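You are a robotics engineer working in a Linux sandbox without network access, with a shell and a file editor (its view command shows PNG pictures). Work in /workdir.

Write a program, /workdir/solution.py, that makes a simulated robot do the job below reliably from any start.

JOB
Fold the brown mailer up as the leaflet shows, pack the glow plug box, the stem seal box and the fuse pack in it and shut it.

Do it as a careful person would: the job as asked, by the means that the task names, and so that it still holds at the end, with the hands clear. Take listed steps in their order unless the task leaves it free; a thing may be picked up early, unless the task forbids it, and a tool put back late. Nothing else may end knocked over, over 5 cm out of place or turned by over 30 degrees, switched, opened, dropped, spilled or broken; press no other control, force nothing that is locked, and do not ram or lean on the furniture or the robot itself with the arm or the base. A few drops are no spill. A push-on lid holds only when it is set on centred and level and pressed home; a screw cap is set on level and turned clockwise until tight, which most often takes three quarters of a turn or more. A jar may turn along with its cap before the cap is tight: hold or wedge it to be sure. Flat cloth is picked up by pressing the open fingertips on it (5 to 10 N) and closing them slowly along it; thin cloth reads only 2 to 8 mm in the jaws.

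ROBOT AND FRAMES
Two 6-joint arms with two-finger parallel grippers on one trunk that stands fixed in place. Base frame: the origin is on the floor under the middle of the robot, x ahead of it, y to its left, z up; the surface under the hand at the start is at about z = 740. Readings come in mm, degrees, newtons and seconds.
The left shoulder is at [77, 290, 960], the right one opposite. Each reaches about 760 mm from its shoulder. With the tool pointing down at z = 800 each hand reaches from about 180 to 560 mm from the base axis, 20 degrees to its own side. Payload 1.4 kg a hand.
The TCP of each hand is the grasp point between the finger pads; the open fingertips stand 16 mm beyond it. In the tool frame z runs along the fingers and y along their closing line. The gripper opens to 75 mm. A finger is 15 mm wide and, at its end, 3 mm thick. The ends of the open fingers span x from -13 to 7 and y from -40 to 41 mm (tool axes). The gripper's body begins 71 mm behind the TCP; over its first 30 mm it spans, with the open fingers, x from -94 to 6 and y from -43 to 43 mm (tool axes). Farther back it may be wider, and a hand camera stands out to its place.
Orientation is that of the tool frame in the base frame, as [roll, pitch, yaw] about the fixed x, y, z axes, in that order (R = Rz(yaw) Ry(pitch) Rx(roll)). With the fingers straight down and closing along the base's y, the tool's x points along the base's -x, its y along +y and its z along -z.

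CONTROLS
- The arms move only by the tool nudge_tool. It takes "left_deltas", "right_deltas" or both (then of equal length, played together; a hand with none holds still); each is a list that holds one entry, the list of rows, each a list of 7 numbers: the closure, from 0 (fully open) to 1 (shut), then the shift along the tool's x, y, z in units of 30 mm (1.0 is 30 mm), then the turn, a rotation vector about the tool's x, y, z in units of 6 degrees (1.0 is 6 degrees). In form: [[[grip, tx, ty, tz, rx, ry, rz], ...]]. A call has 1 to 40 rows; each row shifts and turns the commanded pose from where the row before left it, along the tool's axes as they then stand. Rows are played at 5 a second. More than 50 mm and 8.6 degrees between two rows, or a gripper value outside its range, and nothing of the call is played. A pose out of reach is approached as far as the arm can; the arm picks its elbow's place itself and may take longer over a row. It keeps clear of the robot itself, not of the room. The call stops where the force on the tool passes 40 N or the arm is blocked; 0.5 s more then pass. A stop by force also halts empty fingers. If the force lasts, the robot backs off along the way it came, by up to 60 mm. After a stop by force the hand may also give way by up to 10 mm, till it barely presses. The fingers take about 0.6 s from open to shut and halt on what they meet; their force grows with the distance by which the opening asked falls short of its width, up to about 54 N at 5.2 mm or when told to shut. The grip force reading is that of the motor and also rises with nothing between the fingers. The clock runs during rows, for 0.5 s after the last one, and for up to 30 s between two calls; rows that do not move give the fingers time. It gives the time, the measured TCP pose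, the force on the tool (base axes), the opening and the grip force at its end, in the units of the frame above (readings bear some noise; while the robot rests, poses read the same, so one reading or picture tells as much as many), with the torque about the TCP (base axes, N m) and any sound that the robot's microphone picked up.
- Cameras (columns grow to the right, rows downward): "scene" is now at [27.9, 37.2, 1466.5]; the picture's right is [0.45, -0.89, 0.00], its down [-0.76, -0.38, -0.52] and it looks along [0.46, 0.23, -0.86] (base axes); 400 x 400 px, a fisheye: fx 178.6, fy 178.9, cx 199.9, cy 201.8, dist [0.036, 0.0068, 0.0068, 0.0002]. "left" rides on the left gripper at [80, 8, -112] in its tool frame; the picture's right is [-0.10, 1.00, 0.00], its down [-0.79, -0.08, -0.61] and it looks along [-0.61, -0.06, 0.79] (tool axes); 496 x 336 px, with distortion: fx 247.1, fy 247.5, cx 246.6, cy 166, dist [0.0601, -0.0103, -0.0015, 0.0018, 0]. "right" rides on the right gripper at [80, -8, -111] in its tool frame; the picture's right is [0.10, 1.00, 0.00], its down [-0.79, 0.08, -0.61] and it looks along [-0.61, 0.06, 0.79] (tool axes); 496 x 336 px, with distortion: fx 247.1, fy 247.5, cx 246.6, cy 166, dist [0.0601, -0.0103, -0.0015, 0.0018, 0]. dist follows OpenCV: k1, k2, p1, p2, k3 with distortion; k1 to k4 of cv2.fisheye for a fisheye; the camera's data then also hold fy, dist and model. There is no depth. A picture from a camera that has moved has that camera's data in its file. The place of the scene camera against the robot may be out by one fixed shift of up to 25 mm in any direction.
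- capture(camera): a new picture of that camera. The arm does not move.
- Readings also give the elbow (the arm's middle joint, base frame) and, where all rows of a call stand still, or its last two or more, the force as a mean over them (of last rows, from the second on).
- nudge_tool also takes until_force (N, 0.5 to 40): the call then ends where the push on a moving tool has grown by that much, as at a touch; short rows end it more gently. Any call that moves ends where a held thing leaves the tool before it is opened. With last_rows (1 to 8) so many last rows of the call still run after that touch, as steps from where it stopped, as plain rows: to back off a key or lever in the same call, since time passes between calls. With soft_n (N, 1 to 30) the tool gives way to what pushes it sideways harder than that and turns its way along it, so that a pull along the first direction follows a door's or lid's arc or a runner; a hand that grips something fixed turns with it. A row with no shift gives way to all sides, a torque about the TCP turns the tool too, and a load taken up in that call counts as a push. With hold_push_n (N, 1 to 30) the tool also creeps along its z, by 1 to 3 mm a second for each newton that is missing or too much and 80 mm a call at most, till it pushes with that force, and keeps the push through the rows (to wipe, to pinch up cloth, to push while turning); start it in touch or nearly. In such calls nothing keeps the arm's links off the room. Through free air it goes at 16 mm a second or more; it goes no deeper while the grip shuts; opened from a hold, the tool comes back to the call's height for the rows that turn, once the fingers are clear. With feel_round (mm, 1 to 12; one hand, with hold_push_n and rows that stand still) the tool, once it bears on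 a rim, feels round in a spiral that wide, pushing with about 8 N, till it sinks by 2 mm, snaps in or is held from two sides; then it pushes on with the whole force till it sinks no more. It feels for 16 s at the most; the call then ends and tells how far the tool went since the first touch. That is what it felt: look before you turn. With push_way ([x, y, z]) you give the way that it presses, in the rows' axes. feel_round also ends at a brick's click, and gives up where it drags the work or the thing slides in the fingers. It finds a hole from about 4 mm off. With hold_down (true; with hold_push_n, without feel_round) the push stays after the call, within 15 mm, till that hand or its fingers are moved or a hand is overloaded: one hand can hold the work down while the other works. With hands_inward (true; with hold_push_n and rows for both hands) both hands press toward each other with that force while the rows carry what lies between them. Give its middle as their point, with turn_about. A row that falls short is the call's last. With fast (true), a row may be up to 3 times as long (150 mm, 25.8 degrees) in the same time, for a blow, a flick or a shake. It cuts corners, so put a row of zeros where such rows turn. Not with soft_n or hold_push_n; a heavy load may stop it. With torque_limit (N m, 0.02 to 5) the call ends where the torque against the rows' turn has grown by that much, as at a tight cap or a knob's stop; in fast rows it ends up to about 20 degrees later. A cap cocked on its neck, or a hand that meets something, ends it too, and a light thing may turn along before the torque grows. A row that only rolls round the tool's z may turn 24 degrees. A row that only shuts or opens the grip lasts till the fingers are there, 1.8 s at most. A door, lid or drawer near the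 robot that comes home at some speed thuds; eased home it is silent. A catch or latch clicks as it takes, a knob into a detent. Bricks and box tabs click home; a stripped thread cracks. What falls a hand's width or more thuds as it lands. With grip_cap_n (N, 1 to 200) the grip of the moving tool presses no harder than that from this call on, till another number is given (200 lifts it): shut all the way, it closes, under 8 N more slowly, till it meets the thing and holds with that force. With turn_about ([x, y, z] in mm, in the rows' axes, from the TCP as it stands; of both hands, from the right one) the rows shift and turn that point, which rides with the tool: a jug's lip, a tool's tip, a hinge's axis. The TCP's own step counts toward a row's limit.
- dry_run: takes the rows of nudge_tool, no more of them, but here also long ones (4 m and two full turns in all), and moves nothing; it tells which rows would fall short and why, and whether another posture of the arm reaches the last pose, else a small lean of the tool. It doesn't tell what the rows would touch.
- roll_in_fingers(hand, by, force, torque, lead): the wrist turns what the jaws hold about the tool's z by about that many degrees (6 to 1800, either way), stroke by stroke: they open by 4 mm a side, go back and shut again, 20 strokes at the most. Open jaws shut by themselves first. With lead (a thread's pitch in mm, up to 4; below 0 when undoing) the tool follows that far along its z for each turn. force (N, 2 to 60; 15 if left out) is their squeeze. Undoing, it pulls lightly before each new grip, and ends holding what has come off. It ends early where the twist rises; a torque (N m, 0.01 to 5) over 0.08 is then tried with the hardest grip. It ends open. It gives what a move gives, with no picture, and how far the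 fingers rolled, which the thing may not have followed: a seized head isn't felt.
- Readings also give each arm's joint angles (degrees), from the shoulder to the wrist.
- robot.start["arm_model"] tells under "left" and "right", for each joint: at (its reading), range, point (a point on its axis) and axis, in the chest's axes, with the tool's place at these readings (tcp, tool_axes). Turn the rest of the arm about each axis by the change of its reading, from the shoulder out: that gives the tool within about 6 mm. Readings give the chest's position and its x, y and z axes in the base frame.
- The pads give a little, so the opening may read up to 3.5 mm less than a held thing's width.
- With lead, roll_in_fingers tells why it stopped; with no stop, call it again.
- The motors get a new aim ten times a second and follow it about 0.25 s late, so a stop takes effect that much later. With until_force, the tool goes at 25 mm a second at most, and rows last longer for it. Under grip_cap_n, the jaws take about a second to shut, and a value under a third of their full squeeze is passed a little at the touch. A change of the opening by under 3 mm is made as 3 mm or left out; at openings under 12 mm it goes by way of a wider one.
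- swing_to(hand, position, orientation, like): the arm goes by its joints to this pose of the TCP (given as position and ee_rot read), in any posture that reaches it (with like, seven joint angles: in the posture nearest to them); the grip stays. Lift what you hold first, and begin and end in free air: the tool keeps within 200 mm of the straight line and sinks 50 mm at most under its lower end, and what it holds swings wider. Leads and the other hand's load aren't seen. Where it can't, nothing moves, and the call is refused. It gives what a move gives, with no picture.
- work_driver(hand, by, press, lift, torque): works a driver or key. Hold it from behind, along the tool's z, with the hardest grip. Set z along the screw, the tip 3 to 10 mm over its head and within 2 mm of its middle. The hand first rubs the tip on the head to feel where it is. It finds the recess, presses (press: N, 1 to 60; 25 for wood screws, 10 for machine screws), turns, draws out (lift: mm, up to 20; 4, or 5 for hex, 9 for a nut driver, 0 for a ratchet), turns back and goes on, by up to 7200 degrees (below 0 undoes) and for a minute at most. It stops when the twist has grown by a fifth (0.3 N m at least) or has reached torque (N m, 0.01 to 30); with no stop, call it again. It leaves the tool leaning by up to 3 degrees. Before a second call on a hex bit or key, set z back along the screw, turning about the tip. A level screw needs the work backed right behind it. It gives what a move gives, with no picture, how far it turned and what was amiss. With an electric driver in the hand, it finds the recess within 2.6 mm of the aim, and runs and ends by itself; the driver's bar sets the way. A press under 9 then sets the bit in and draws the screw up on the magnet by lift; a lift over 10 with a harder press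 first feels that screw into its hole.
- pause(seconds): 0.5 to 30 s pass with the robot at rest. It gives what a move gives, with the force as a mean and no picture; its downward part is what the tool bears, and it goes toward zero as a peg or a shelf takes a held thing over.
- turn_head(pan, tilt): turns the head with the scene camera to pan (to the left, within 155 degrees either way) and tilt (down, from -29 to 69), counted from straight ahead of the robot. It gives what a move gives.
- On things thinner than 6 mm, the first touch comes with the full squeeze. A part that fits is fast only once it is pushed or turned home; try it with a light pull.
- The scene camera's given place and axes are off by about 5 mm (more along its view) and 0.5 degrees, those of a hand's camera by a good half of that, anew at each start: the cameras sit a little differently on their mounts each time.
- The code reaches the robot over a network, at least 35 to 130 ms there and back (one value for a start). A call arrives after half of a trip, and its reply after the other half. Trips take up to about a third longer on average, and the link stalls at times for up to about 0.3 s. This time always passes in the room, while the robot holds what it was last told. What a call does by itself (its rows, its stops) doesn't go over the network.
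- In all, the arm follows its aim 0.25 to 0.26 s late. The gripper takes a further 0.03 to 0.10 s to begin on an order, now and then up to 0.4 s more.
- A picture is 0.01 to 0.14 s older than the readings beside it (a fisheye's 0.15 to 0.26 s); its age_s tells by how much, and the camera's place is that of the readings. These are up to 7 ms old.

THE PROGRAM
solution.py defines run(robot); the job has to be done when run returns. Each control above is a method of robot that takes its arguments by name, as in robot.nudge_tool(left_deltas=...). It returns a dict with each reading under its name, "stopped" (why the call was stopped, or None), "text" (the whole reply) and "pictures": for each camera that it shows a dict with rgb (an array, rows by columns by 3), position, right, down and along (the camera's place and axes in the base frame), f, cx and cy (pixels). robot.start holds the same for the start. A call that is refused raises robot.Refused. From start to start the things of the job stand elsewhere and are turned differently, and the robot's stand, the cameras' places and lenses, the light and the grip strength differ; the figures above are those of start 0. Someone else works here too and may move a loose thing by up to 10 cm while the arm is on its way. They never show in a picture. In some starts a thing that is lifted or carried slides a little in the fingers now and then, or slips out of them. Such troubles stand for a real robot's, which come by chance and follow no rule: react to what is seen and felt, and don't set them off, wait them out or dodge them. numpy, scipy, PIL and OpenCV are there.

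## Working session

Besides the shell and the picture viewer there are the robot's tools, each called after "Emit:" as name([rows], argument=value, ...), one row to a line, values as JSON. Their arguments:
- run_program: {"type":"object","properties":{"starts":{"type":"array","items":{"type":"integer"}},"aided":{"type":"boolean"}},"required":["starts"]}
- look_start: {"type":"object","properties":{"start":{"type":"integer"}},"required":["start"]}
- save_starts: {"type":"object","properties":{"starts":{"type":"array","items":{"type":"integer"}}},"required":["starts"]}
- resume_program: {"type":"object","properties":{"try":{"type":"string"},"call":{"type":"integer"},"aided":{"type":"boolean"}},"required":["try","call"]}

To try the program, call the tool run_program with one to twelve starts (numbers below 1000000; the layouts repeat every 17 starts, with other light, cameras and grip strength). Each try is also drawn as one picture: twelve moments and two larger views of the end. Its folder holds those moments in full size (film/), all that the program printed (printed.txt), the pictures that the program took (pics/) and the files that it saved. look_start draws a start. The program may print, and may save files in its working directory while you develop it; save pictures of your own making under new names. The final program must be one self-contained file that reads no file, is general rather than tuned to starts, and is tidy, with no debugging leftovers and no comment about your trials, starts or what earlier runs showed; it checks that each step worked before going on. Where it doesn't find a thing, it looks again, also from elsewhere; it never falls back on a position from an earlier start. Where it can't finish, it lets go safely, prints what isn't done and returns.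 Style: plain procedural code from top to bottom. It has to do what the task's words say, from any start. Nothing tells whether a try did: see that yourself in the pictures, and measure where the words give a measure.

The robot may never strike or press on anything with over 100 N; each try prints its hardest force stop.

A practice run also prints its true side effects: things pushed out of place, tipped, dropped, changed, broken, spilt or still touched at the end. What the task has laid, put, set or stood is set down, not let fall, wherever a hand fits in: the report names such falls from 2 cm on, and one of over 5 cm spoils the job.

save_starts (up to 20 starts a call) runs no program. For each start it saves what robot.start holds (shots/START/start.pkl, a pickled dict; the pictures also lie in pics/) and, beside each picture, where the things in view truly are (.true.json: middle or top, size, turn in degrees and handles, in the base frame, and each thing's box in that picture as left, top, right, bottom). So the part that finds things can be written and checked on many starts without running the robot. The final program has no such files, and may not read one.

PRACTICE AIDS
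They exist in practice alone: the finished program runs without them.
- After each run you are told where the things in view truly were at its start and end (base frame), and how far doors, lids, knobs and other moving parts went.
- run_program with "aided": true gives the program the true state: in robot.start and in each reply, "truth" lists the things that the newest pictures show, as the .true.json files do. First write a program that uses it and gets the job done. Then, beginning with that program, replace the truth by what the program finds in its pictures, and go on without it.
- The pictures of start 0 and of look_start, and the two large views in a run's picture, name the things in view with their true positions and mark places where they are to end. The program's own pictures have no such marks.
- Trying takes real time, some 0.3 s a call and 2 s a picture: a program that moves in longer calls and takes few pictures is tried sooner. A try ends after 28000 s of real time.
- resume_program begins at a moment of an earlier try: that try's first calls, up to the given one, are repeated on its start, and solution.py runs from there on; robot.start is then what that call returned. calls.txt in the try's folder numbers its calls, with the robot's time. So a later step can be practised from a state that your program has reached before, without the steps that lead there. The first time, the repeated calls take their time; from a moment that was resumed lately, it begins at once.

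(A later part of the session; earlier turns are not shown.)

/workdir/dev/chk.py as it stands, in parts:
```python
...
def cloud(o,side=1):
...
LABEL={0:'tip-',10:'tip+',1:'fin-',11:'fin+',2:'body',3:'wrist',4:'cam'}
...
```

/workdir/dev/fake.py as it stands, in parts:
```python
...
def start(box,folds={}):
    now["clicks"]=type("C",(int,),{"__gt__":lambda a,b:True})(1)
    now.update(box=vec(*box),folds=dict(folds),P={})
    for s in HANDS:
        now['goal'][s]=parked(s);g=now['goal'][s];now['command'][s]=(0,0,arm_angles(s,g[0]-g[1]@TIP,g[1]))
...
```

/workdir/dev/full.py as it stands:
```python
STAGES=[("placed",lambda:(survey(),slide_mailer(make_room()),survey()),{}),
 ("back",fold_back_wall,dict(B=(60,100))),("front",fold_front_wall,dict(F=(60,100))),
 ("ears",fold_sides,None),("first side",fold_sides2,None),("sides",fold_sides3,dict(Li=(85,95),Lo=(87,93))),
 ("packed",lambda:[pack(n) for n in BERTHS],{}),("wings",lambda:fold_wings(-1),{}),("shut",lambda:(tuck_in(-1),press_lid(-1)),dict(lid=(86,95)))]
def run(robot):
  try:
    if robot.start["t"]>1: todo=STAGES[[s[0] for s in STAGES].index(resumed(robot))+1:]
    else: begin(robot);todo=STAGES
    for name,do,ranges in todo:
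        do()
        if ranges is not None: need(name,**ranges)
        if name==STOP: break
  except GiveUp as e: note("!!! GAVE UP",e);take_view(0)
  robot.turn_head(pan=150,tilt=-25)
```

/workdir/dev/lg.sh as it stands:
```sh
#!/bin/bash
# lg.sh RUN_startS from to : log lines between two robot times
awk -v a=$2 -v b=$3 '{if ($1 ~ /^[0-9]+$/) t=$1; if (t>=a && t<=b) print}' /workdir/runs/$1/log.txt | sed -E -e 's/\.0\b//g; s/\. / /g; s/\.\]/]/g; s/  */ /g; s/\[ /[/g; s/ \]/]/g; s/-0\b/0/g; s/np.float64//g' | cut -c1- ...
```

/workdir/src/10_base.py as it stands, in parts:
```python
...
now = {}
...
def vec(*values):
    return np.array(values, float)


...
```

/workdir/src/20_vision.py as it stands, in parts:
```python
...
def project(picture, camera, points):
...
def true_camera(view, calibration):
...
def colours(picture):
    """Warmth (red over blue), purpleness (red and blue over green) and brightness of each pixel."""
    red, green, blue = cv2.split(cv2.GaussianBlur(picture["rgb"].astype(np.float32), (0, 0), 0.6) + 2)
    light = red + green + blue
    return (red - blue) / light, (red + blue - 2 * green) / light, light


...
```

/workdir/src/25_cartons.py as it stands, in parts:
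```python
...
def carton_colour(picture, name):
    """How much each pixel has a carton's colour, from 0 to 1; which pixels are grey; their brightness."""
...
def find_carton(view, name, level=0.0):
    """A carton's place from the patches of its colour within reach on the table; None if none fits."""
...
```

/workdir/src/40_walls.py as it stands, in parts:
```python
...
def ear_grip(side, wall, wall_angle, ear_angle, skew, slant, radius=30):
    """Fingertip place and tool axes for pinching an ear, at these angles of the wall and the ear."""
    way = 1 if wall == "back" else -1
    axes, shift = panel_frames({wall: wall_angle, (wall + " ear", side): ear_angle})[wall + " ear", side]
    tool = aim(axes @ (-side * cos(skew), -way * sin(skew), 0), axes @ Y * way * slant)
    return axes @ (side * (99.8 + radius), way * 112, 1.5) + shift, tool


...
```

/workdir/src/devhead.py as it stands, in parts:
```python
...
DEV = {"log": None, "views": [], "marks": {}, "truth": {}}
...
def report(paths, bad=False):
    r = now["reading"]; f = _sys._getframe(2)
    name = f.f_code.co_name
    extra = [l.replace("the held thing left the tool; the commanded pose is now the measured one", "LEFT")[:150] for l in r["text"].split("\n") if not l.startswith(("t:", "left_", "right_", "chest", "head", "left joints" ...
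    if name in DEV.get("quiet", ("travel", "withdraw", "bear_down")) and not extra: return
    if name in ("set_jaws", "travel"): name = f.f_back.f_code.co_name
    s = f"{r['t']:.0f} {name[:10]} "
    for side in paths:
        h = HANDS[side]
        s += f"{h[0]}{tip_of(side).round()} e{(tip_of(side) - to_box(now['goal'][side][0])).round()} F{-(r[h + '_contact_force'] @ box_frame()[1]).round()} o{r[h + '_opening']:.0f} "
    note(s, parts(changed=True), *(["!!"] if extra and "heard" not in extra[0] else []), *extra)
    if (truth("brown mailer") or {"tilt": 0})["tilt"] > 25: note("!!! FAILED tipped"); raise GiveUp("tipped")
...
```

```bash
cd /workdir; dev/lg.sh 060_start1707 0 9999 | grep -n "" | sed -n '1,200p' | grep -v survey_vie | tail -75 | head -60
```

```text
126:measured [371.9 11 -91.8] {'back': 74, 'back ear+': 38} 224 of 285
127:measured [369.2 8.7 -92.2] {'back': 73, 'back ear+': 38} 479 of 662
128:415 hand_over_ l[-124 75 45] e[-1 -1 -5] F[2 -4 2] o40 box(377,18,-91 z2 t1) B=73 Rbe=33
129:416 hand_over_ l[-125 76 45] e[-1 0 -5] F[0 1 0] o2 
130:418 hand_over_ r[127 64 55] e[0 -2 1] F[-1 0 -1] o36 box(376,18,-91 z2 t2) B=71 Rbe=23
131:419 hand_over_ r[176 47 83] e[2 6 0] F[0 -2 3] o36 
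132:428 swing_wall l[-120 21 37] e[3 -4 1] F[1 0 -5] o2 box(389,5,-88 z4 t1) B=133 Lbe=2 Lfe=1 Li=1 Lo=-2 Lt=2 Rbe=5
133:453 swing_wall l[-125 71 49] e[-1 3 -2] F[0 4 -1] o2 box(411,9,-85 z4 t2) B=80 Lbe=0 Lo=-1 Lt=1 Rbe=10
134:455 let_go l[-124 70 50] e[0 1 -2] F[0 -2 0] o36 box(410,8,-85) B=74 Lo=0
135:456 let_go l[-182 72 59] e[2 3 -2] F[-1 3 0] o36 
136:measured [406.3 1.3 -85.3] {'back': 75, 'back ear+': 30} 230 of 294
137:=== MARK back t 463.3 (410,8,-85) B=74 Rbe=10 own [406 1 -85]
138:466 drag_strok l[-217 -2 15] e[-2 -2 2] F[1 0 -2] o0 r[217 -5 16] e[2 -5 3] F[0 0 -1] o0 
139:468 drag_strok l[-218 0 1] e[-3 0 -2] F[0 3 -5] o0 r[218 -5 0] e[3 -5 -3] F[0 4 -5] o0 Li=0 Lt=0 Ri=0
140:471 drag_strok l[-209 42 1] e[-1 2 -2] F[1 3 -9] o0 r[225 92 1] e[5 5 -2] F[-1 3 -1] o0 box(435,4,-87)
141:475 drag_strok l[-490 -133 217] e[1 3 -3] F[-3 3 2] o75 r[467 -218 219] e[2 -2 -1] F[2 1 2] o75 
142:moved [470 0 -79] [434 -4 -87]
143:measured [431.8 -3.9 -88] {} 230 of 353
144:478 drag_strok l[-218 -3 13] e[-3 -3 0] F[0 -1 -1] o0 r[216 -2 17] e[1 -2 4] F[0 1 -1] o0 
145:480 drag_strok l[-219 -2 0] e[-4 -2 -3] F[0 1 -7] o0 r[218 -5 0] e[3 -5 -3] F[0 0 -4] o0 
146:483 drag_strok l[-217 7 1] e[-2 2 -2] F[2 5 -7] o0 r[214 77 3] e[4 5 0] F[-1 5 0] o0 box(441,3,-88)
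147:487 drag_strok l[-491 -182 217] e[0 3 -3] F[0 -1 1] o75 r[471 -217 220] e[2 1 0] F[2 2 1] o75 
148:moved [470 0 -79] [438 -4 -89]
149:measured [438.1 -4.5 -88.4] {} 233 of 347
150:490 drag_strok l[-217 -4 13] e[-2 -4 0] F[0 0 -2] o0 r[217 -6 14] e[2 -6 1] F[1 1 -1] o0 
151:492 drag_strok l[-218 -4 1] e[-3 -4 -2] F[-1 3 -7] o0 r[218 -7 0] e[3 -7 -3] F[0 4 -5] o0 
152:495 drag_strok l[-216 -6 0] e[0 -4 -3] F[2 -1 -10] o0 r[213 71 3] e[5 4 0] F[0 4 -1] o0 box(447,4,-86)
153:499 drag_strok l[-490 -194 219] e[0 0 -1] F[-3 2 2] o75 r[467 -222 217] e[-2 0 -3] F[2 2 1] o75 
154:moved [470 0 -79] [446 -4 -87]
155:measured [444.3 -3.6 -86.6] {} 232 of 353
156:502 drag_strok l[-217 -4 14] e[-2 -4 1] F[0 -1 -2] o0 r[217 -5 16] e[2 -5 3] F[0 0 0] o0 
157:504 drag_strok l[-218 -4 1] e[-3 -4 -2] F[0 1 -8] o0 r[218 -8 0] e[3 -8 -3] F[0 1 -6] o0 
158:507 drag_strok l[-216 -7 0] e[-1 -4 -3] F[1 0 -11] o0 r[215 59 2] e[3 4 -1] F[-1 4 -1] o0 box(451,5,-85)
159:511 drag_strok l[-493 -183 218] e[2 2 -2] F[-2 3 1] o75 r[465 -242 221] e[2 0 1] F[3 2 2] o75 
160:moved [470 0 -79] [450 -4 -85]
161:measured [448.9 -2.9 -85.4] {} 229 of 359
162:514 drag_strok l[-217 -4 13] e[-2 -4 0] F[0 0 -1] o0 r[217 -7 16] e[2 -7 3] F[0 0 -1] o0 
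163:516 drag_strok l[-219 -4 0] e[-4 -4 -3] F[-1 -1 -11] o0 r[219 -10 0] e[4 -10 -3] F[0 3 -4] o0 
164:518 drag_strok l[-217 -7 0] e[-2 -5 -3] F[1 -2 -11] o0 r[217 50 3] e[4 5 0] F[0 1 -1] o0 box(458,6,-83)
165:522 drag_strok l[-498 -177 218] e[1 2 -2] F[-3 2 2] o75 r[459 -256 219] e[1 1 -1] F[2 2 2] o75 
166:measured [456.1 -1.7 -83.2] {} 224 of 341
167:525 drag_strok l[-215 -4 12] e[0 -4 -1] F[1 0 -2] o0 r[217 -6 15] e[2 -6 2] F[-1 0 -1] o0 
168:526 drag_strok l[-218 -3 0] e[-3 -3 -3] F[-1 1 -8] o0 r[218 -11 0] e[3 -11 -3] F[0 5 -7] o0 
169:528 drag_strok l[-215 -6 0] e[-1 -4 -3] F[0 -4 -12] o0 r[218 33 3] e[4 4 0] F[-1 4 -1] o0 box(467,7,-80)
170:532 drag_strok l[-505 -166 218] e[0 2 -2] F[-2 3 1] o75 r[449 -283 221] e[1 -2 1] F[3 1 1] o75 
171:measured [465.2 0.1 -80.6] {} 228 of 332
172:537 peel_ear r[155 -99 47] e[5 -2 -1] F[-1 4 0] o30 l[-12 -97 45] e[-2 0 0] F[3 3 -1] o0 B=70
173:538 peel_ear r[154 -97 9] e[4 0 2] F[0 0 -2] o30 l[-10 -97 8] e[0 0 0] F[0 0 -2] o0 
174:540 peel_ear r[154 -97 4] e[4 0 2] F[0 0 -2] o30 l[-13 -98 1] e[-3 -1 -2] F[4 2 -17] o0 F=0
175:547 peel_ear r[135 -96 1] e[-7 1 2] F[-7 0 -4] o31 
176:edge [157 -97 -3.5] [150.1 -95.7 -2.4]
177:551 peel_ear r[117 -96 41] e[1 1 0] F[-10 -1 -6] o31 Rfe=46
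178:553 peel_ear r[153 -97 49] e[1 0 -2] F[0 -2 1] o30 Rfe=19
179:556 pinch_lift r[159 -117 13] e[2 -5 -3] F[-7 6 -9] o24 
180:558 pinch_lift r[151 -110 13] e[30 2 -10] F[-3 3 -5] o24 box(469,12,-79) Rfe=17 !! stops so far: 1, the hardest at 46 N stopped in row 5 (right hand): the force on the tool passed its limit at 46 N (the readings are from after the stop); the commanded pose is 
181:559 move l[-14 -97 1] e[-4 0 -2] F[4 -1 -16] o0 !! stops so far: 1, the hardest at 46 N
182:RETRY peel
183:561 take_flat_ r[153 -112 15] e[2 -1 2] F[0 0 -3] o30 !! stops so far: 1, the hardest at 46 N
184:562 withdraw r[207 -108 52] e[6 2 -1] F[1 0 3] o30 !! stops so far: 1, the hardest at 46 N
185:565 withdraw r[440 -312 217] e[4 -2 -3] F[1 0 2] o75 !! stops so far: 1, the hardest at 46 N
```

```bash
cd /workdir; cat dev/chk.py | head -40; cat dev/S.py; cat dev/build.py; cat dev/tcart.py; cat dev/mont.py
```

```text
from S import *
now['box']=WORKPLACE.copy()
LIM=np.array([[-148,173],[-88,118],[2,175],[-88,88],[2,178],[-118,118.]])
def cloud(o,side=1):
    P=[];lab=[]
    for z in np.r_[16:-60:-4,-60]:
        xs=np.interp(-z,[-16,0,20,45,60],[-7,-16,-35,-62,-94]);t=np.interp(-z,[-16,0,30,60],[2.5,5,12,24])
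        for s in(-1,1):
            for x in np.linspace(xs,6,max(3,int((6-xs)/6))):
                for y in (0,t): P.append((x,s*(o/2+y),z));lab.append((0 if z>-15 else 1)+(0 if s<0 else 10))
    for x in np.linspace(-94,6,11):
        for y in np.linspace(-43,43,9):
            for z in(-60,-75,-90): P.append((x,y,z));lab.append(2)
    for z in np.linspace(-90,-260,14):
        for a in range(0,360,30): P.append((-43.6+33*cos(a),33*sin(a),z));lab.append(3)
    for d in np.ndindex(3,3,3): P.append(vec(88,-8*side,-118)+rot(-38*Y)@((vec(*d)-1)*[21,21,12]));lab.append(4)
    for x in range(0,80,10): P.append((x,-8*side,-128));lab.append(4)
    return np.array(P)-TIP,np.array(lab)
SD={}
for n,(_,_,_,ol) in PANELS.items():
    m=np.zeros((1000,1000),np.uint8);cv2.fillPoly(m,[np.int32(np.round(np.array(ol)+500))],1);SD[n]=cv2.distanceTransform(1-m,cv2.DIST_L2,5)
LABEL={0:'tip-',10:'tip+',1:'fin-',11:'fin+',2:'body',3:'wrist',4:'cam'}
def check(side,tip,tool,o,folds=None,skip=()):
    p,T,_,_=pose(tip,tool,o);q=arm_angles(side,p-T@TIP,T);c=arm_chain(side,q)
    mg=np.minimum(q-LIM[:,0],LIM[:,1]-q);m=mg.min() if np.linalg.norm(c[0]-p+T@TIP)<2 else -99
    P,lab=cloud(o,side);P=P@tool.T+tip;far=(lab%10>0)
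    out=dict(m=round(m),j=int(mg.argmin()),z=round(P[far,2].min()),zt=round(P[~far,2].min()),x=round((P@box_frame()[1].T)[:,0].min()+now['box'][0]),P=P)
    if folds is not None:
        hits=[]
        for n,(R,t) in panel_frames(folds).items():
            Q=(P-t)@R;d=np.hypot(sample(SD[n],Q[:,:2]+500),np.maximum(np.abs(Q[:,2]-1.5)-1.5,0))
            if n in skip: d=np.where(far,d,99)
            i=d.argmin();hits.append((round(float(d[i])),n if isinstance(n,str) else n[0]+'-+'[n[1]>0],LABEL[lab[i]]))
        out['hits']=sorted(hits)[:2]
    return out
def show(tag,*a,**k):
    o=check(*a,**k);print(tag,{k:v for k,v in o.items() if k!='P'});return o
def gap(a,b): return round(cKDTree(a['P']).query(b['P'])[0].min())
def grip_(side,wall,th,phi,skew,slant,radius=30,y=112):
    way=1 if wall=='back' else -1
"""offline access to the sources"""
import glob,pickle
for _f in sorted(glob.glob('/workdir/src/[0-9]*.py'))+['/workdir/src/devhead.py']: exec(compile(open(_f).read(),_f,'exec'))
def note(*a): print(*a)
_S0=pickle.load(open('/workdir/shots/0/start.pkl','rb'))
now.update(arm_model=_S0['arm_model'],chest=vec(0,0,960),calibration=np.zeros(48),doubt=FIRST_DOUBT,box=vec(410,0,-90),goal={},command={},folds={})
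"""build.py [final] < extra code : concatenates src/ into solution.py"""
import sys,glob,re
final=len(sys.argv)>1 and sys.argv[1]=='final'
src=[open(f).read() for f in sorted(glob.glob('/workdir/src/[0-9]*.py'))]
if final: text=''.join(l for l in ''.join(src).splitlines(True) if not l.rstrip().endswith('#dev'))
else: text=''.join(src)+'\n'+open('/workdir/src/devhead.py').read()+sys.stdin.read()
compile(text,'solution.py','exec')
open('/workdir/solution.py','w').write(text)
from S import *
import json,time,sys
rng=eval(sys.argv[1]) if len(sys.argv)>1 else range(17)
for s in rng:
    st=pickle.load(open(f'/workdir/shots/{s}/start.pkl','rb'));out=f'{s:2}'
    for cam,pic in st['pictures'].items():
        view=dict(side=0,picture=pic,camera=given_camera(pic))
        d=json.load(open(f'/workdir/shots/{s}/pics/000_{cam}.true.json'));d=d if isinstance(d,list) else d.get('things',d);T={t['name']:t for t in d}
        for n in CARTONS:
            p=find_carton(view,n);t=T.get(n)
            if p is None: out+=f' {cam[0]}{n[0]}:MISS' if t and 'box' in t and cam=='scene' else ''
            elif t is None: out+=f' {cam[0]}{n[0]}:?{p.round()}'
            else: out+=f" {cam[0]}{n[0]}:{p[0]-t['centre'][0]:.0f},{p[1]-t['centre'][1]:.0f},{(p[2]-t['yaw']+90)%180-90:.0f}"
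    print(out)
import sys
from PIL import Image, ImageDraw
def mont(files,out,cols=2,scale=2,rot=0,crop=None,label=True):
    ims=[]
    for f in files:
        im=Image.open(f).convert('RGB')
        if rot and ('left' in f or 'right' in f): im=im.rotate(rot)
        if crop: im=im.crop(crop)
        im=im.resize((int(im.width*scale),int(im.height*scale)),Image.LANCZOS)
        if label: ImageDraw.Draw(im).text((4,4),f.split('/')[-1],fill=(255,0,255))
        ims.append(im)
    w=max(i.width for i in ims);h=max(i.height for i in ims)
    W=Image.new('RGB',(w*cols,h*((len(ims)+cols-1)//cols)))
    for i,x in enumerate(ims): W.paste(x,((i%cols)*w,(i//cols)*h))
    W.save(out)
if __name__=='__main__':
    import argparse
    a=argparse.ArgumentParser();a.add_argument('files',nargs='+');a.add_argument('-o',default='tmp/a.png');a.add_argument('-c',type=int,default=2);a.add_argument('-s',type=float,default=1);a.add_argument('-r',type=int,default=0);a.add_argument('--crop',default=None)
    a=a.parse_args();mont(a.files,a.o,a.c,a.s,a.r,tuple(map(int,a.crop.split(','))) if a.crop else None)
```

```bash
cd /workdir; sed -i 's/if not l.startswith(("t:", "left_"/if not l.startswith(("stops so far", "t:", "left_"/' src/devhead.py; for s in 1711 1709 1710 1713; do echo == $s; dev/lg.sh 060_start$s 0 9999 | grep -E "pinch_lift|^edge" | head -7 | cut -c1-170; done
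cat > dev/t.py <<'E'
from fake import *
for skew in (43,39,35,30,25,20):
    start((470,0,-79),{"back":72})
    tip,tool=ear_grip(1,"front",0,45,skew,-1)
    under=tool[:,1]*np.sign(tool[:,1]@X)
    P,lab=cloud(24,1)
    res=[]
    for p in (vec(166,tip[1],7)-under*12,vec(140,tip[1],8)-under*12,tip-7*under,tip):
        Q=P@tool.T+p
        res.append({LABEL[l]:round(Q[lab==l,2].min()) for l in (0,10,1,11,2,3,4)})
    print(skew,tool[:,2].round(2),tool[:,0].round(2),res[0],res[1])
E
cd dev; python3 t.py
```

```text
== 1711
edge [157 97 -2.9] [150.4 98.9 -1.9]
349 pinch_lift r[158 110 16] e[1 -2 1] F[-1 5 -2] o24 
352 pinch_lift r[119 111 25] e[-2 -1 2] F[0 1 -2] o2 Rbe=45
edge [157 -97 -2.6] [149.8 -95.8 -1.7]
461 pinch_lift r[159 -116 13] e[1 -4 -3] F[-9 8 -10] o23 box(471,6,-79) Rfe=18
463 pinch_lift r[158 -114 13] e[37 -2 -10] F[-7 5 -6] o23 box(472,8,-78) Rfe=17 !! stops so far: 1, the hardest at 42 N stopped in row 5 (right hand): the force on the to
edge [157 -97 -2.4] [146.1 -97.2 -1.6]
== 1709
edge [157 97 -2.7] [149.6 99.9 -1.4]
341 pinch_lift r[160 110 17] e[3 -2 1] F[-2 4 -1] o24 
344 pinch_lift r[119 110 27] e[-2 -2 4] F[0 -5 -2] o2 Rbe=44
edge [157 -97 -2.5] [149.1 -96.6 -2]
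523 pinch_lift r[157 -118 13] e[0 -6 -3] F[-6 5 -7] o24 box(471,5,-81) Rfe=18
527 pinch_lift r[118 -112 25] e[-3 0 3] F[-1 2 -3] o2 box(472,6,-80) Rfe=44
== 1710
edge [157 97 -1] [151.4 99.3 0]
364 pinch_lift r[161 108 17] e[3 -4 2] F[-1 5 -1] o24 
368 pinch_lift r[120 113 25] e[-1 1 2] F[0 -1 0] o2 Rbe=45
edge [157 -97 -1.2] [152.3 -95.7 0.7]
533 pinch_lift r[159 -116 14] e[1 -4 -2] F[-2 1 -3] o23 Rfe=17
536 pinch_lift r[120 -111 25] e[-1 1 3] F[-4 4 -7] o2 box(470,1,-75) Rfe=45
== 1713
edge [157 97 -2.2] [150.1 97.4 -1.5]
293 pinch_lift r[160 109 17] e[3 -3 1] F[0 2 -1] o24 
296 pinch_lift r[119 109 26] e[-2 -3 3] F[1 -2 0] o2 Rbe=44
edge [157 -97 -2] [150.8 -98.4 -1.5]
396 pinch_lift r[158 -118 13] e[1 -6 -2] F[-11 10 -14] o24 
399 pinch_lift r[119 -113 26] e[-3 -1 3] F[-4 4 -8] o2 box(465,4,-80) Rfe=44
43 [-0.5  0.7 -0.5] [-0.5 -0.7 -0.5] {'tip-': 2, 'tip+': 21, 'fin-': 14, 'fin+': 38, 'body': 21, 'wrist': 63, 'cam': 6} {'tip-': 3, 'tip+': 22, 'fin-': 15, 'fin+': 39, 'body': 22, 'wrist': 64, 'cam': 7}
39 [-0.6  0.6 -0.6] [-0.4 -0.8 -0.4] {'tip-': 3, 'tip+': 21, 'fin-': 16, 'fin+': 39, 'body': 24, 'wrist': 66, 'cam': 13} {'tip-': 4, 'tip+': 22, 'fin-': 17, 'fin+': 40, 'body': 25, 'wrist': 67, 'cam': 14}
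35 [-0.6  0.6 -0.6] [-0.4 -0.8 -0.4] {'tip-': 3, 'tip+': 22, 'fin-': 17, 'fin+': 40, 'body': 27, 'wrist': 68, 'cam': 20} {'tip-': 4, 'tip+': 23, 'fin-': 18, 'fin+': 41, 'body': 28, 'wrist': 69, 'cam': 21}
30 [-0.6  0.5 -0.6] [-0.3 -0.9 -0.3] {'tip-': 3, 'tip+': 22, 'fin-': 18, 'fin+': 41, 'body': 29, 'wrist': 70, 'cam': 29} {'tip-': 4, 'tip+': 23, 'fin-': 19, 'fin+': 42, 'body': 30, 'wrist': 71, 'cam': 30}
25 [-0.6  0.4 -0.6] [-0.3 -0.9 -0.3] {'tip-': 3, 'tip+': 22, 'fin-': 20, 'fin+': 43, 'body': 32, 'wrist': 71, 'cam': 37} {'tip-': 4, 'tip+': 23, 'fin-': 21, 'fin+': 44, 'body': 33, 'wrist': 72, 'cam': 38}
20 [-0.7  0.3 -0.7] [-0.2 -0.9 -0.2] {'tip-': 4, 'tip+': 23, 'fin-': 21, 'fin+': 44, 'body': 34, 'wrist': 72, 'cam': 46} {'tip-': 5, 'tip+': 24, 'fin-': 22, 'fin+': 45, 'body': 35, 'wrist': 73, 'cam': 47}
```

```bash
cd /workdir; for s in 1709 1713; do echo == $s; dev/lg.sh 060_start$s 0 9999 | sed -n '/MARK front/,$p' | grep -v "^measured" | cut -c1-190; done
```

```text
== 1709
=== MARK front t 575.7 (394,3,-92) B=68 Rbe=13 Rfe=4 F=74 own [387 -1 -91]
584 hold_front r[71 -79 49] e[1 -3 -3] F[-2 2 -1] o50 
586 hold_front r[70 -77 50] e[0 -1 -2] F[-1 0 0] o3 box(393,5,-91) B=67 F=73
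587 hold_front r[69 -56 54] e[-1 6 0] F[-1 3 -1] o3 box(402,5,-91 z1 t1) F=87
595 fold_ear l[-139 -90 32] e[-1 -4 1] F[0 1 -1] o0 
599 fold_ear l[-105 -24 34] e[-5 -7 1] F[3 4 -2] o0 box(405,0,-93) B=68 F=88 Lfe=97
603 fold_ear l[-58 -45 32] e[-3 7 0] F[1 -3 0] o0 box(396,2,-91) B=67 F=89 Lfe=166
607 fold_ear l[-130 -25 32] e[-2 1 -1] F[-1 -3 2] o0 box(395,3,-91) Lfe=89
618 fold_ear l[-139 98 18] e[-5 -3 0] F[0 -3 0] o0 
624 fold_ear l[-102 27 45] e[-2 -3 -1] F[0 -3 2] o0 box(390,4,-91) B=72 F=90 Lbe=96
627 fold_ear l[-56 63 33] e[-1 -4 0] F[1 3 -2] o0 box(395,3,-91) B=53 F=89 Lbe=163
631 fold_ear l[-129 44 45] e[-1 5 2] F[0 3 -1] o0 B=54 Lbe=86
637 release_fr r[69 -65 52] e[1 0 -2] F[0 -1 0] o46 F=75
638 release_fr r[90 -61 95] e[-1 4 -3] F[0 0 1] o46 B=55
653 hold_front l[-71 -78 53] e[-1 -3 1] F[2 2 -1] o50 
655 hold_front l[-70 -78 53] e[0 -2 1] F[2 1 -2] o3 box(396,3,-91) F=74
656 hold_front l[-69 -55 58] e[1 7 4] F[2 3 -1] o3 box(406,2,-91 z2 t1) F=87
664 fold_ear r[137 -91 30] e[-1 -4 0] F[-1 2 -2] o0 box(405,2,-91 z2 t1)
668 fold_ear r[102 -20 31] e[3 -3 -2] F[-3 2 -2] o0 box(404,6,-90) B=56 F=88
672 fold_ear r[58 -44 29] e[3 8 -3] F[-1 -5 0] o0 box(395,5,-92) F=89
676 fold_ear r[128 -24 31] e[1 2 -2] F[1 -3 2] o0 box(396,4,-91)
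687 fold_ear r[134 103 10] e[0 0 0] F[0 -1 -1] o0 box(397,4,-91)
692 fold_ear r[100 36 48] e[0 -5 -4] F[-2 -2 2] o0 box(397,5,-91) B=62 Rbe=92
696 fold_ear r[55 71 30] e[-1 -2 -1] F[-2 2 -1] o0 box(398,5,-91) B=52 Rbe=172
700 fold_ear r[127 51 46] e[0 3 -1] F[0 4 -2] o0 B=53 Rbe=91
709 scoop_side r[276 -8 16] e[1 0 0] F[-1 1 -2] o0 l[-71 -62 68] e[-3 1 -1] F[-2 -3 1] o3 box(400,4,-90 z13 t6) B=54 F=85 Lo=4
710 scoop_side r[223 -13 16] e[-2 -5 0] F[-2 0 3] o0 Ri=2 Ro=4
712 scoop_side r[220 -8 39] e[0 0 -1] F[-1 -2 3] o0 l[-66 -63 58] e[1 1 4] F[3 2 -1] o3 box(400,1,-91 z4 t2) F=88 Lo=2 Ri=7 Ro=15
720 raise_side r[206 -8 67] e[-1 0 -2] F[1 2 -1] o0 box(400,3,-91 z2 t1) Lo=1 Ri=1 Ro=39
721 raise_side r[258 -4 68] e[2 4 -1] F[2 2 -1] o0 
727 release_fr l[-69 -62 56] e[-1 2 2] F[0 3 -1] o46 box(400,3,-91) F=75 Lo=0 Ro=38
728 release_fr l[-92 -62 98] e[-1 2 0] F[0 0 2] o46 
=== MARK ears t 736 (400,3,-91) Lfe=89 B=54 Lbe=86 Rbe=91 Ro=38 Rfe=4 F=75 own [391 0 -91]
!!! FAILED ears Rfe 4
!!! GAVE UP ears
== 1713
=== MARK front t 449.1 (387,1,-94) B=69 Rbe=11 Rfe=6 F=76 own [386 1 -93]
457 hold_front r[71 -80 51] e[1 -4 -1] F[-3 2 -1] o50 
459 hold_front r[69 -78 52] e[-1 -2 0] F[-2 1 0] o2 box(385,2,-93) F=73
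461 hold_front r[68 -57 55] e[-2 4 1] F[-2 2 -1] o2 box(393,3,-94) F=87
468 fold_ear l[-138 -90 32] e[1 -4 1] F[0 3 -1] o0 box(392,3,-93) F=88
473 fold_ear l[-103 -23 33] e[-4 -6 0] F[3 4 -3] o0 box(395,0,-95) Lfe=98
477 fold_ear l[-58 -45 31] e[-2 7 0] F[2 -5 1] o0 box(387,3,-92) Lfe=167
480 fold_ear l[-128 -25 31] e[-1 2 -2] F[0 -3 2] o0 box(388,3,-93) Lfe=90
492 fold_ear l[-136 97 17] e[-2 -3 -3] F[0 -5 2] o0 F=89
497 fold_ear l[-101 24 42] e[-2 -5 -4] F[1 -3 2] o0 box(386,4,-92) B=73 Lbe=92
501 fold_ear l[-56 61 32] e[-1 -5 -1] F[2 3 -2] o0 box(388,2,-93) B=53 Lbe=158
505 fold_ear l[-129 44 43] e[-1 6 0] F[-1 3 -2] o0 B=56 Lbe=83
511 release_fr r[69 -64 54] e[-2 0 0] F[-1 0 -1] o46 F=76
512 release_fr r[93 -64 95] e[-2 0 -3] F[1 1 3] o46 
527 hold_front l[-73 -79 51] e[-3 -3 -1] F[2 1 -2] o50 
529 hold_front l[-70 -76 53] e[0 0 1] F[2 -1 -2] o2 box(389,2,-94) F=74
531 hold_front l[-71 -56 55] e[-1 5 1] F[1 3 0] o2 box(396,2,-93) F=88
538 fold_ear r[138 -93 31] e[-1 -7 1] F[-1 1 0] o0 box(395,2,-93)
543 fold_ear r[101 -22 32] e[2 -5 -1] F[-3 2 -4] o0 box(395,3,-93)
547 fold_ear r[57 -43 30] e[1 8 -2] F[-2 -6 0] o0 box(391,1,-95)
550 fold_ear r[128 -25 30] e[0 2 -3] F[1 -3 3] o0 box(392,1,-95)
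562 fold_ear r[134 102 11] e[0 -2 2] F[0 0 -2] o0 box(392,2,-94)
567 fold_ear r[99 36 49] e[-1 -5 -3] F[0 -2 2] o0 B=64 Rbe=93
571 fold_ear r[54 69 31] e[-1 -5 0] F[-1 3 -3] o0 box(393,2,-94) B=55 Rbe=168
574 fold_ear r[127 51 47] e[-1 2 0] F[0 2 -1] o0 Rbe=89
584 scoop_side r[275 -9 15] e[0 -1 -1] F[0 0 -2] o0 l[-74 -65 66] e[-5 1 -3] F[0 -1 1] o2 box(390,3,-93 z11 t5) F=85 Lo=4
585 scoop_side r[224 -13 16] e[-1 -5 0] F[-2 -1 3] o0 box(391,3,-93 z11 t5) Ri=2 Ro=4
587 scoop_side r[220 -7 39] e[-1 1 -1] F[-2 -1 3] o0 l[-68 -66 55] e[1 1 1] F[2 3 -3] o2 box(391,1,-93) F=89 Lo=1 Ri=7 Ro=15
594 raise_side r[206 -10 66] e[-1 -2 -3] F[1 2 -2] o0 box(391,2,-93) Ri=1 Ro=39
596 raise_side r[257 -3 67] e[0 5 -2] F[1 2 -1] o0 
602 release_fr l[-69 -66 54] e[0 1 0] F[2 2 0] o45 F=76 Lo=0 Ro=38
603 release_fr l[-94 -64 97] e[-2 3 -1] F[0 -1 2] o45 
=== MARK ears t 610.9 (391,2,-93) B=55 Rbe=89 Rfe=6 Ro=38 F=76 Lfe=90 Lbe=83 own [389 2 -94]
!!! FAILED ears Rfe 6
!!! GAVE UP ears
```

```bash
cd /workdir; ls runs/060_start1709 runs/060_start1709/film | head -40 | tr '\n' ' '; ls runs/060_start1709/pics | tail -3; python3 dev/mont.py runs/060_start1709/film/$(ls runs/060_start1709/film | tail -1) runs/060_start1713/film/$(ls runs/060_start1713/film | tail -1) -o tmp/a.png -s 1
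```

```text
runs/060_start1709: calls.txt film film.png log.txt marks.pkl pics printed.txt solution.py view000.pkl view001.pkl view002.pkl view003.pkl view004.pkl view005.pkl view006.pkl view007.pkl view008.pkl view009.pkl view010.pkl view011.pkl view012.pkl view013.pkl view014.pkl view015.pkl view016.pkl view017.pkl view018.pkl view019.pkl view020.pkl view021.pkl view022.pkl view023.pkl view024.pkl view025.pkl view026.pkl view027.pkl view028.pkl view029.pkl view030.pkl 393_scene.png
395_scene.json
395_scene.png
```

View /workdir/tmp/a.png

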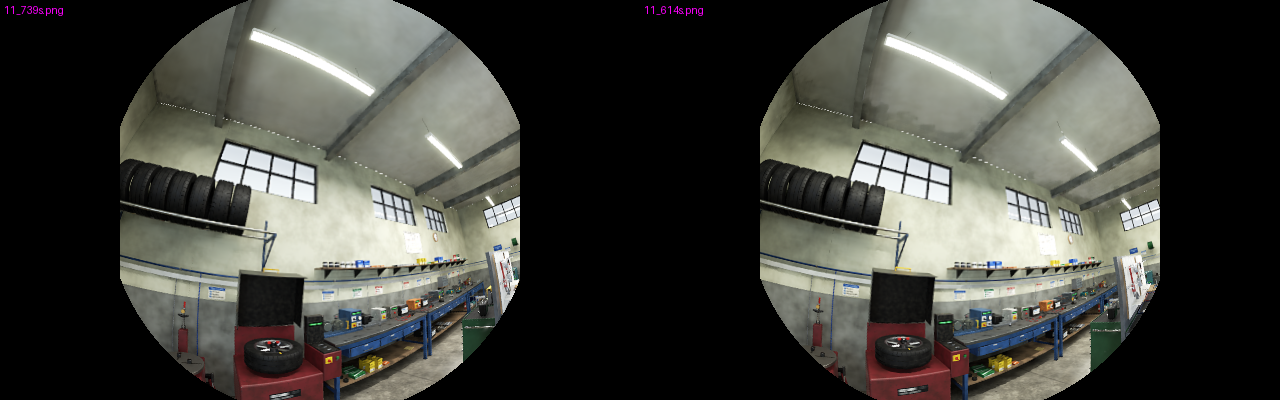

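```bash
cd /workdir; sed -i '/turn_head(pan=150/d' dev/full.py; python3 dev/mont.py $(for s in 1709 1713; do ls runs/060_start$s/pics/*scene.png | tail -1; done) -o tmp/a.png -s 4 --crop 140,140,280,290; python3 dev/mont.py $(for s in 1701 1703 1704 1706 1712; do ls runs/060_start$s/pics/*scene.png | tail -1; done) -o tmp/b.png -s 1.6 -c 3 --crop 40,60,360,300
cat > dev/t.py <<'E'
from S import *
DEV["cand"]=1
for s in (1701,1703,1704,1706,1712):
    fs=sorted(glob.glob(f'/workdir/runs/060_start{s}/view*.pkl'))
    v=pickle.load(open(fs[-1],'rb'));now.update(v['now'])
    t=[t for t in v['truth'] if t['name']=='stem seal box']
    print(s,len(fs),t and (t[0]['centre'],t[0]['yaw']))
    print(find_carton(v,'stem seal box'))
    if t:
        px=project(v['picture'],true_camera(v,now['calibration']),vec(*t[0]['centre'][:2],757))
        c,r=np.int32(px.round());own=carton_colour(v['picture'],'stem seal box')[0];w,p,l=colours(v['picture'])
        print(px,own[r-12:r+12,c-12:c+12].sum().round(), v['picture']['rgb'][r,c-6:c+7:2].tolist())
E
cd dev; python3 t.py
```

```text
1701 48 ([643.0, -377.0, 748.0], 180.0)
  cand stem seal box [ 618.6 -380.9   -1.8] -0.07 0.98
None
[266.8 163.7] 66.0 [[146, 161, 150], [69, 122, 88], [108, 181, 138], [126, 194, 156], [162, 214, 186], [192, 226, 208], [164, 180, 174]]
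1703 32 ([518.0, -433.0, 748.0], 179.0)
  cand stem seal box [ 518.2 -425.     2.2] 0.02 0.98
None
[285. 194.] 86.0 [[63, 109, 76], [95, 151, 118], [120, 175, 143], [133, 183, 156], [158, 197, 176], [133, 150, 140], [148, 154, 152]]
1704 24 ([446.0, -417.0, 748.0], 22.0)
  cand stem seal box [ 435.6 -417.1   26.5] 0.18 0.97
None
[282.1 197.7] 108.0 [[51, 112, 75], [66, 150, 103], [118, 194, 158], [152, 217, 191], [124, 190, 161], [112, 167, 144], [143, 168, 163]]
1706 24 ([613.0, -378.0, 748.0], 62.0)
  cand stem seal box [ 622.5 -362.2   62.8] 0.15 0.98
None
[271.9 176.8] 87.0 [[73, 140, 97], [146, 204, 168], [154, 211, 178], [135, 198, 163], [104, 174, 134], [95, 146, 117], [159, 177, 169]]
1712 34 ([511.0, -376.0, 748.0], 180.0)
  cand stem seal box [ 504.2 -384.3    1.2] 0.2 0.97
None
[275.5 190.1] 105.0 [[149, 159, 150], [89, 124, 99], [80, 152, 110], [70, 148, 102], [142, 204, 171], [140, 189, 164], [176, 208, 194]]
```

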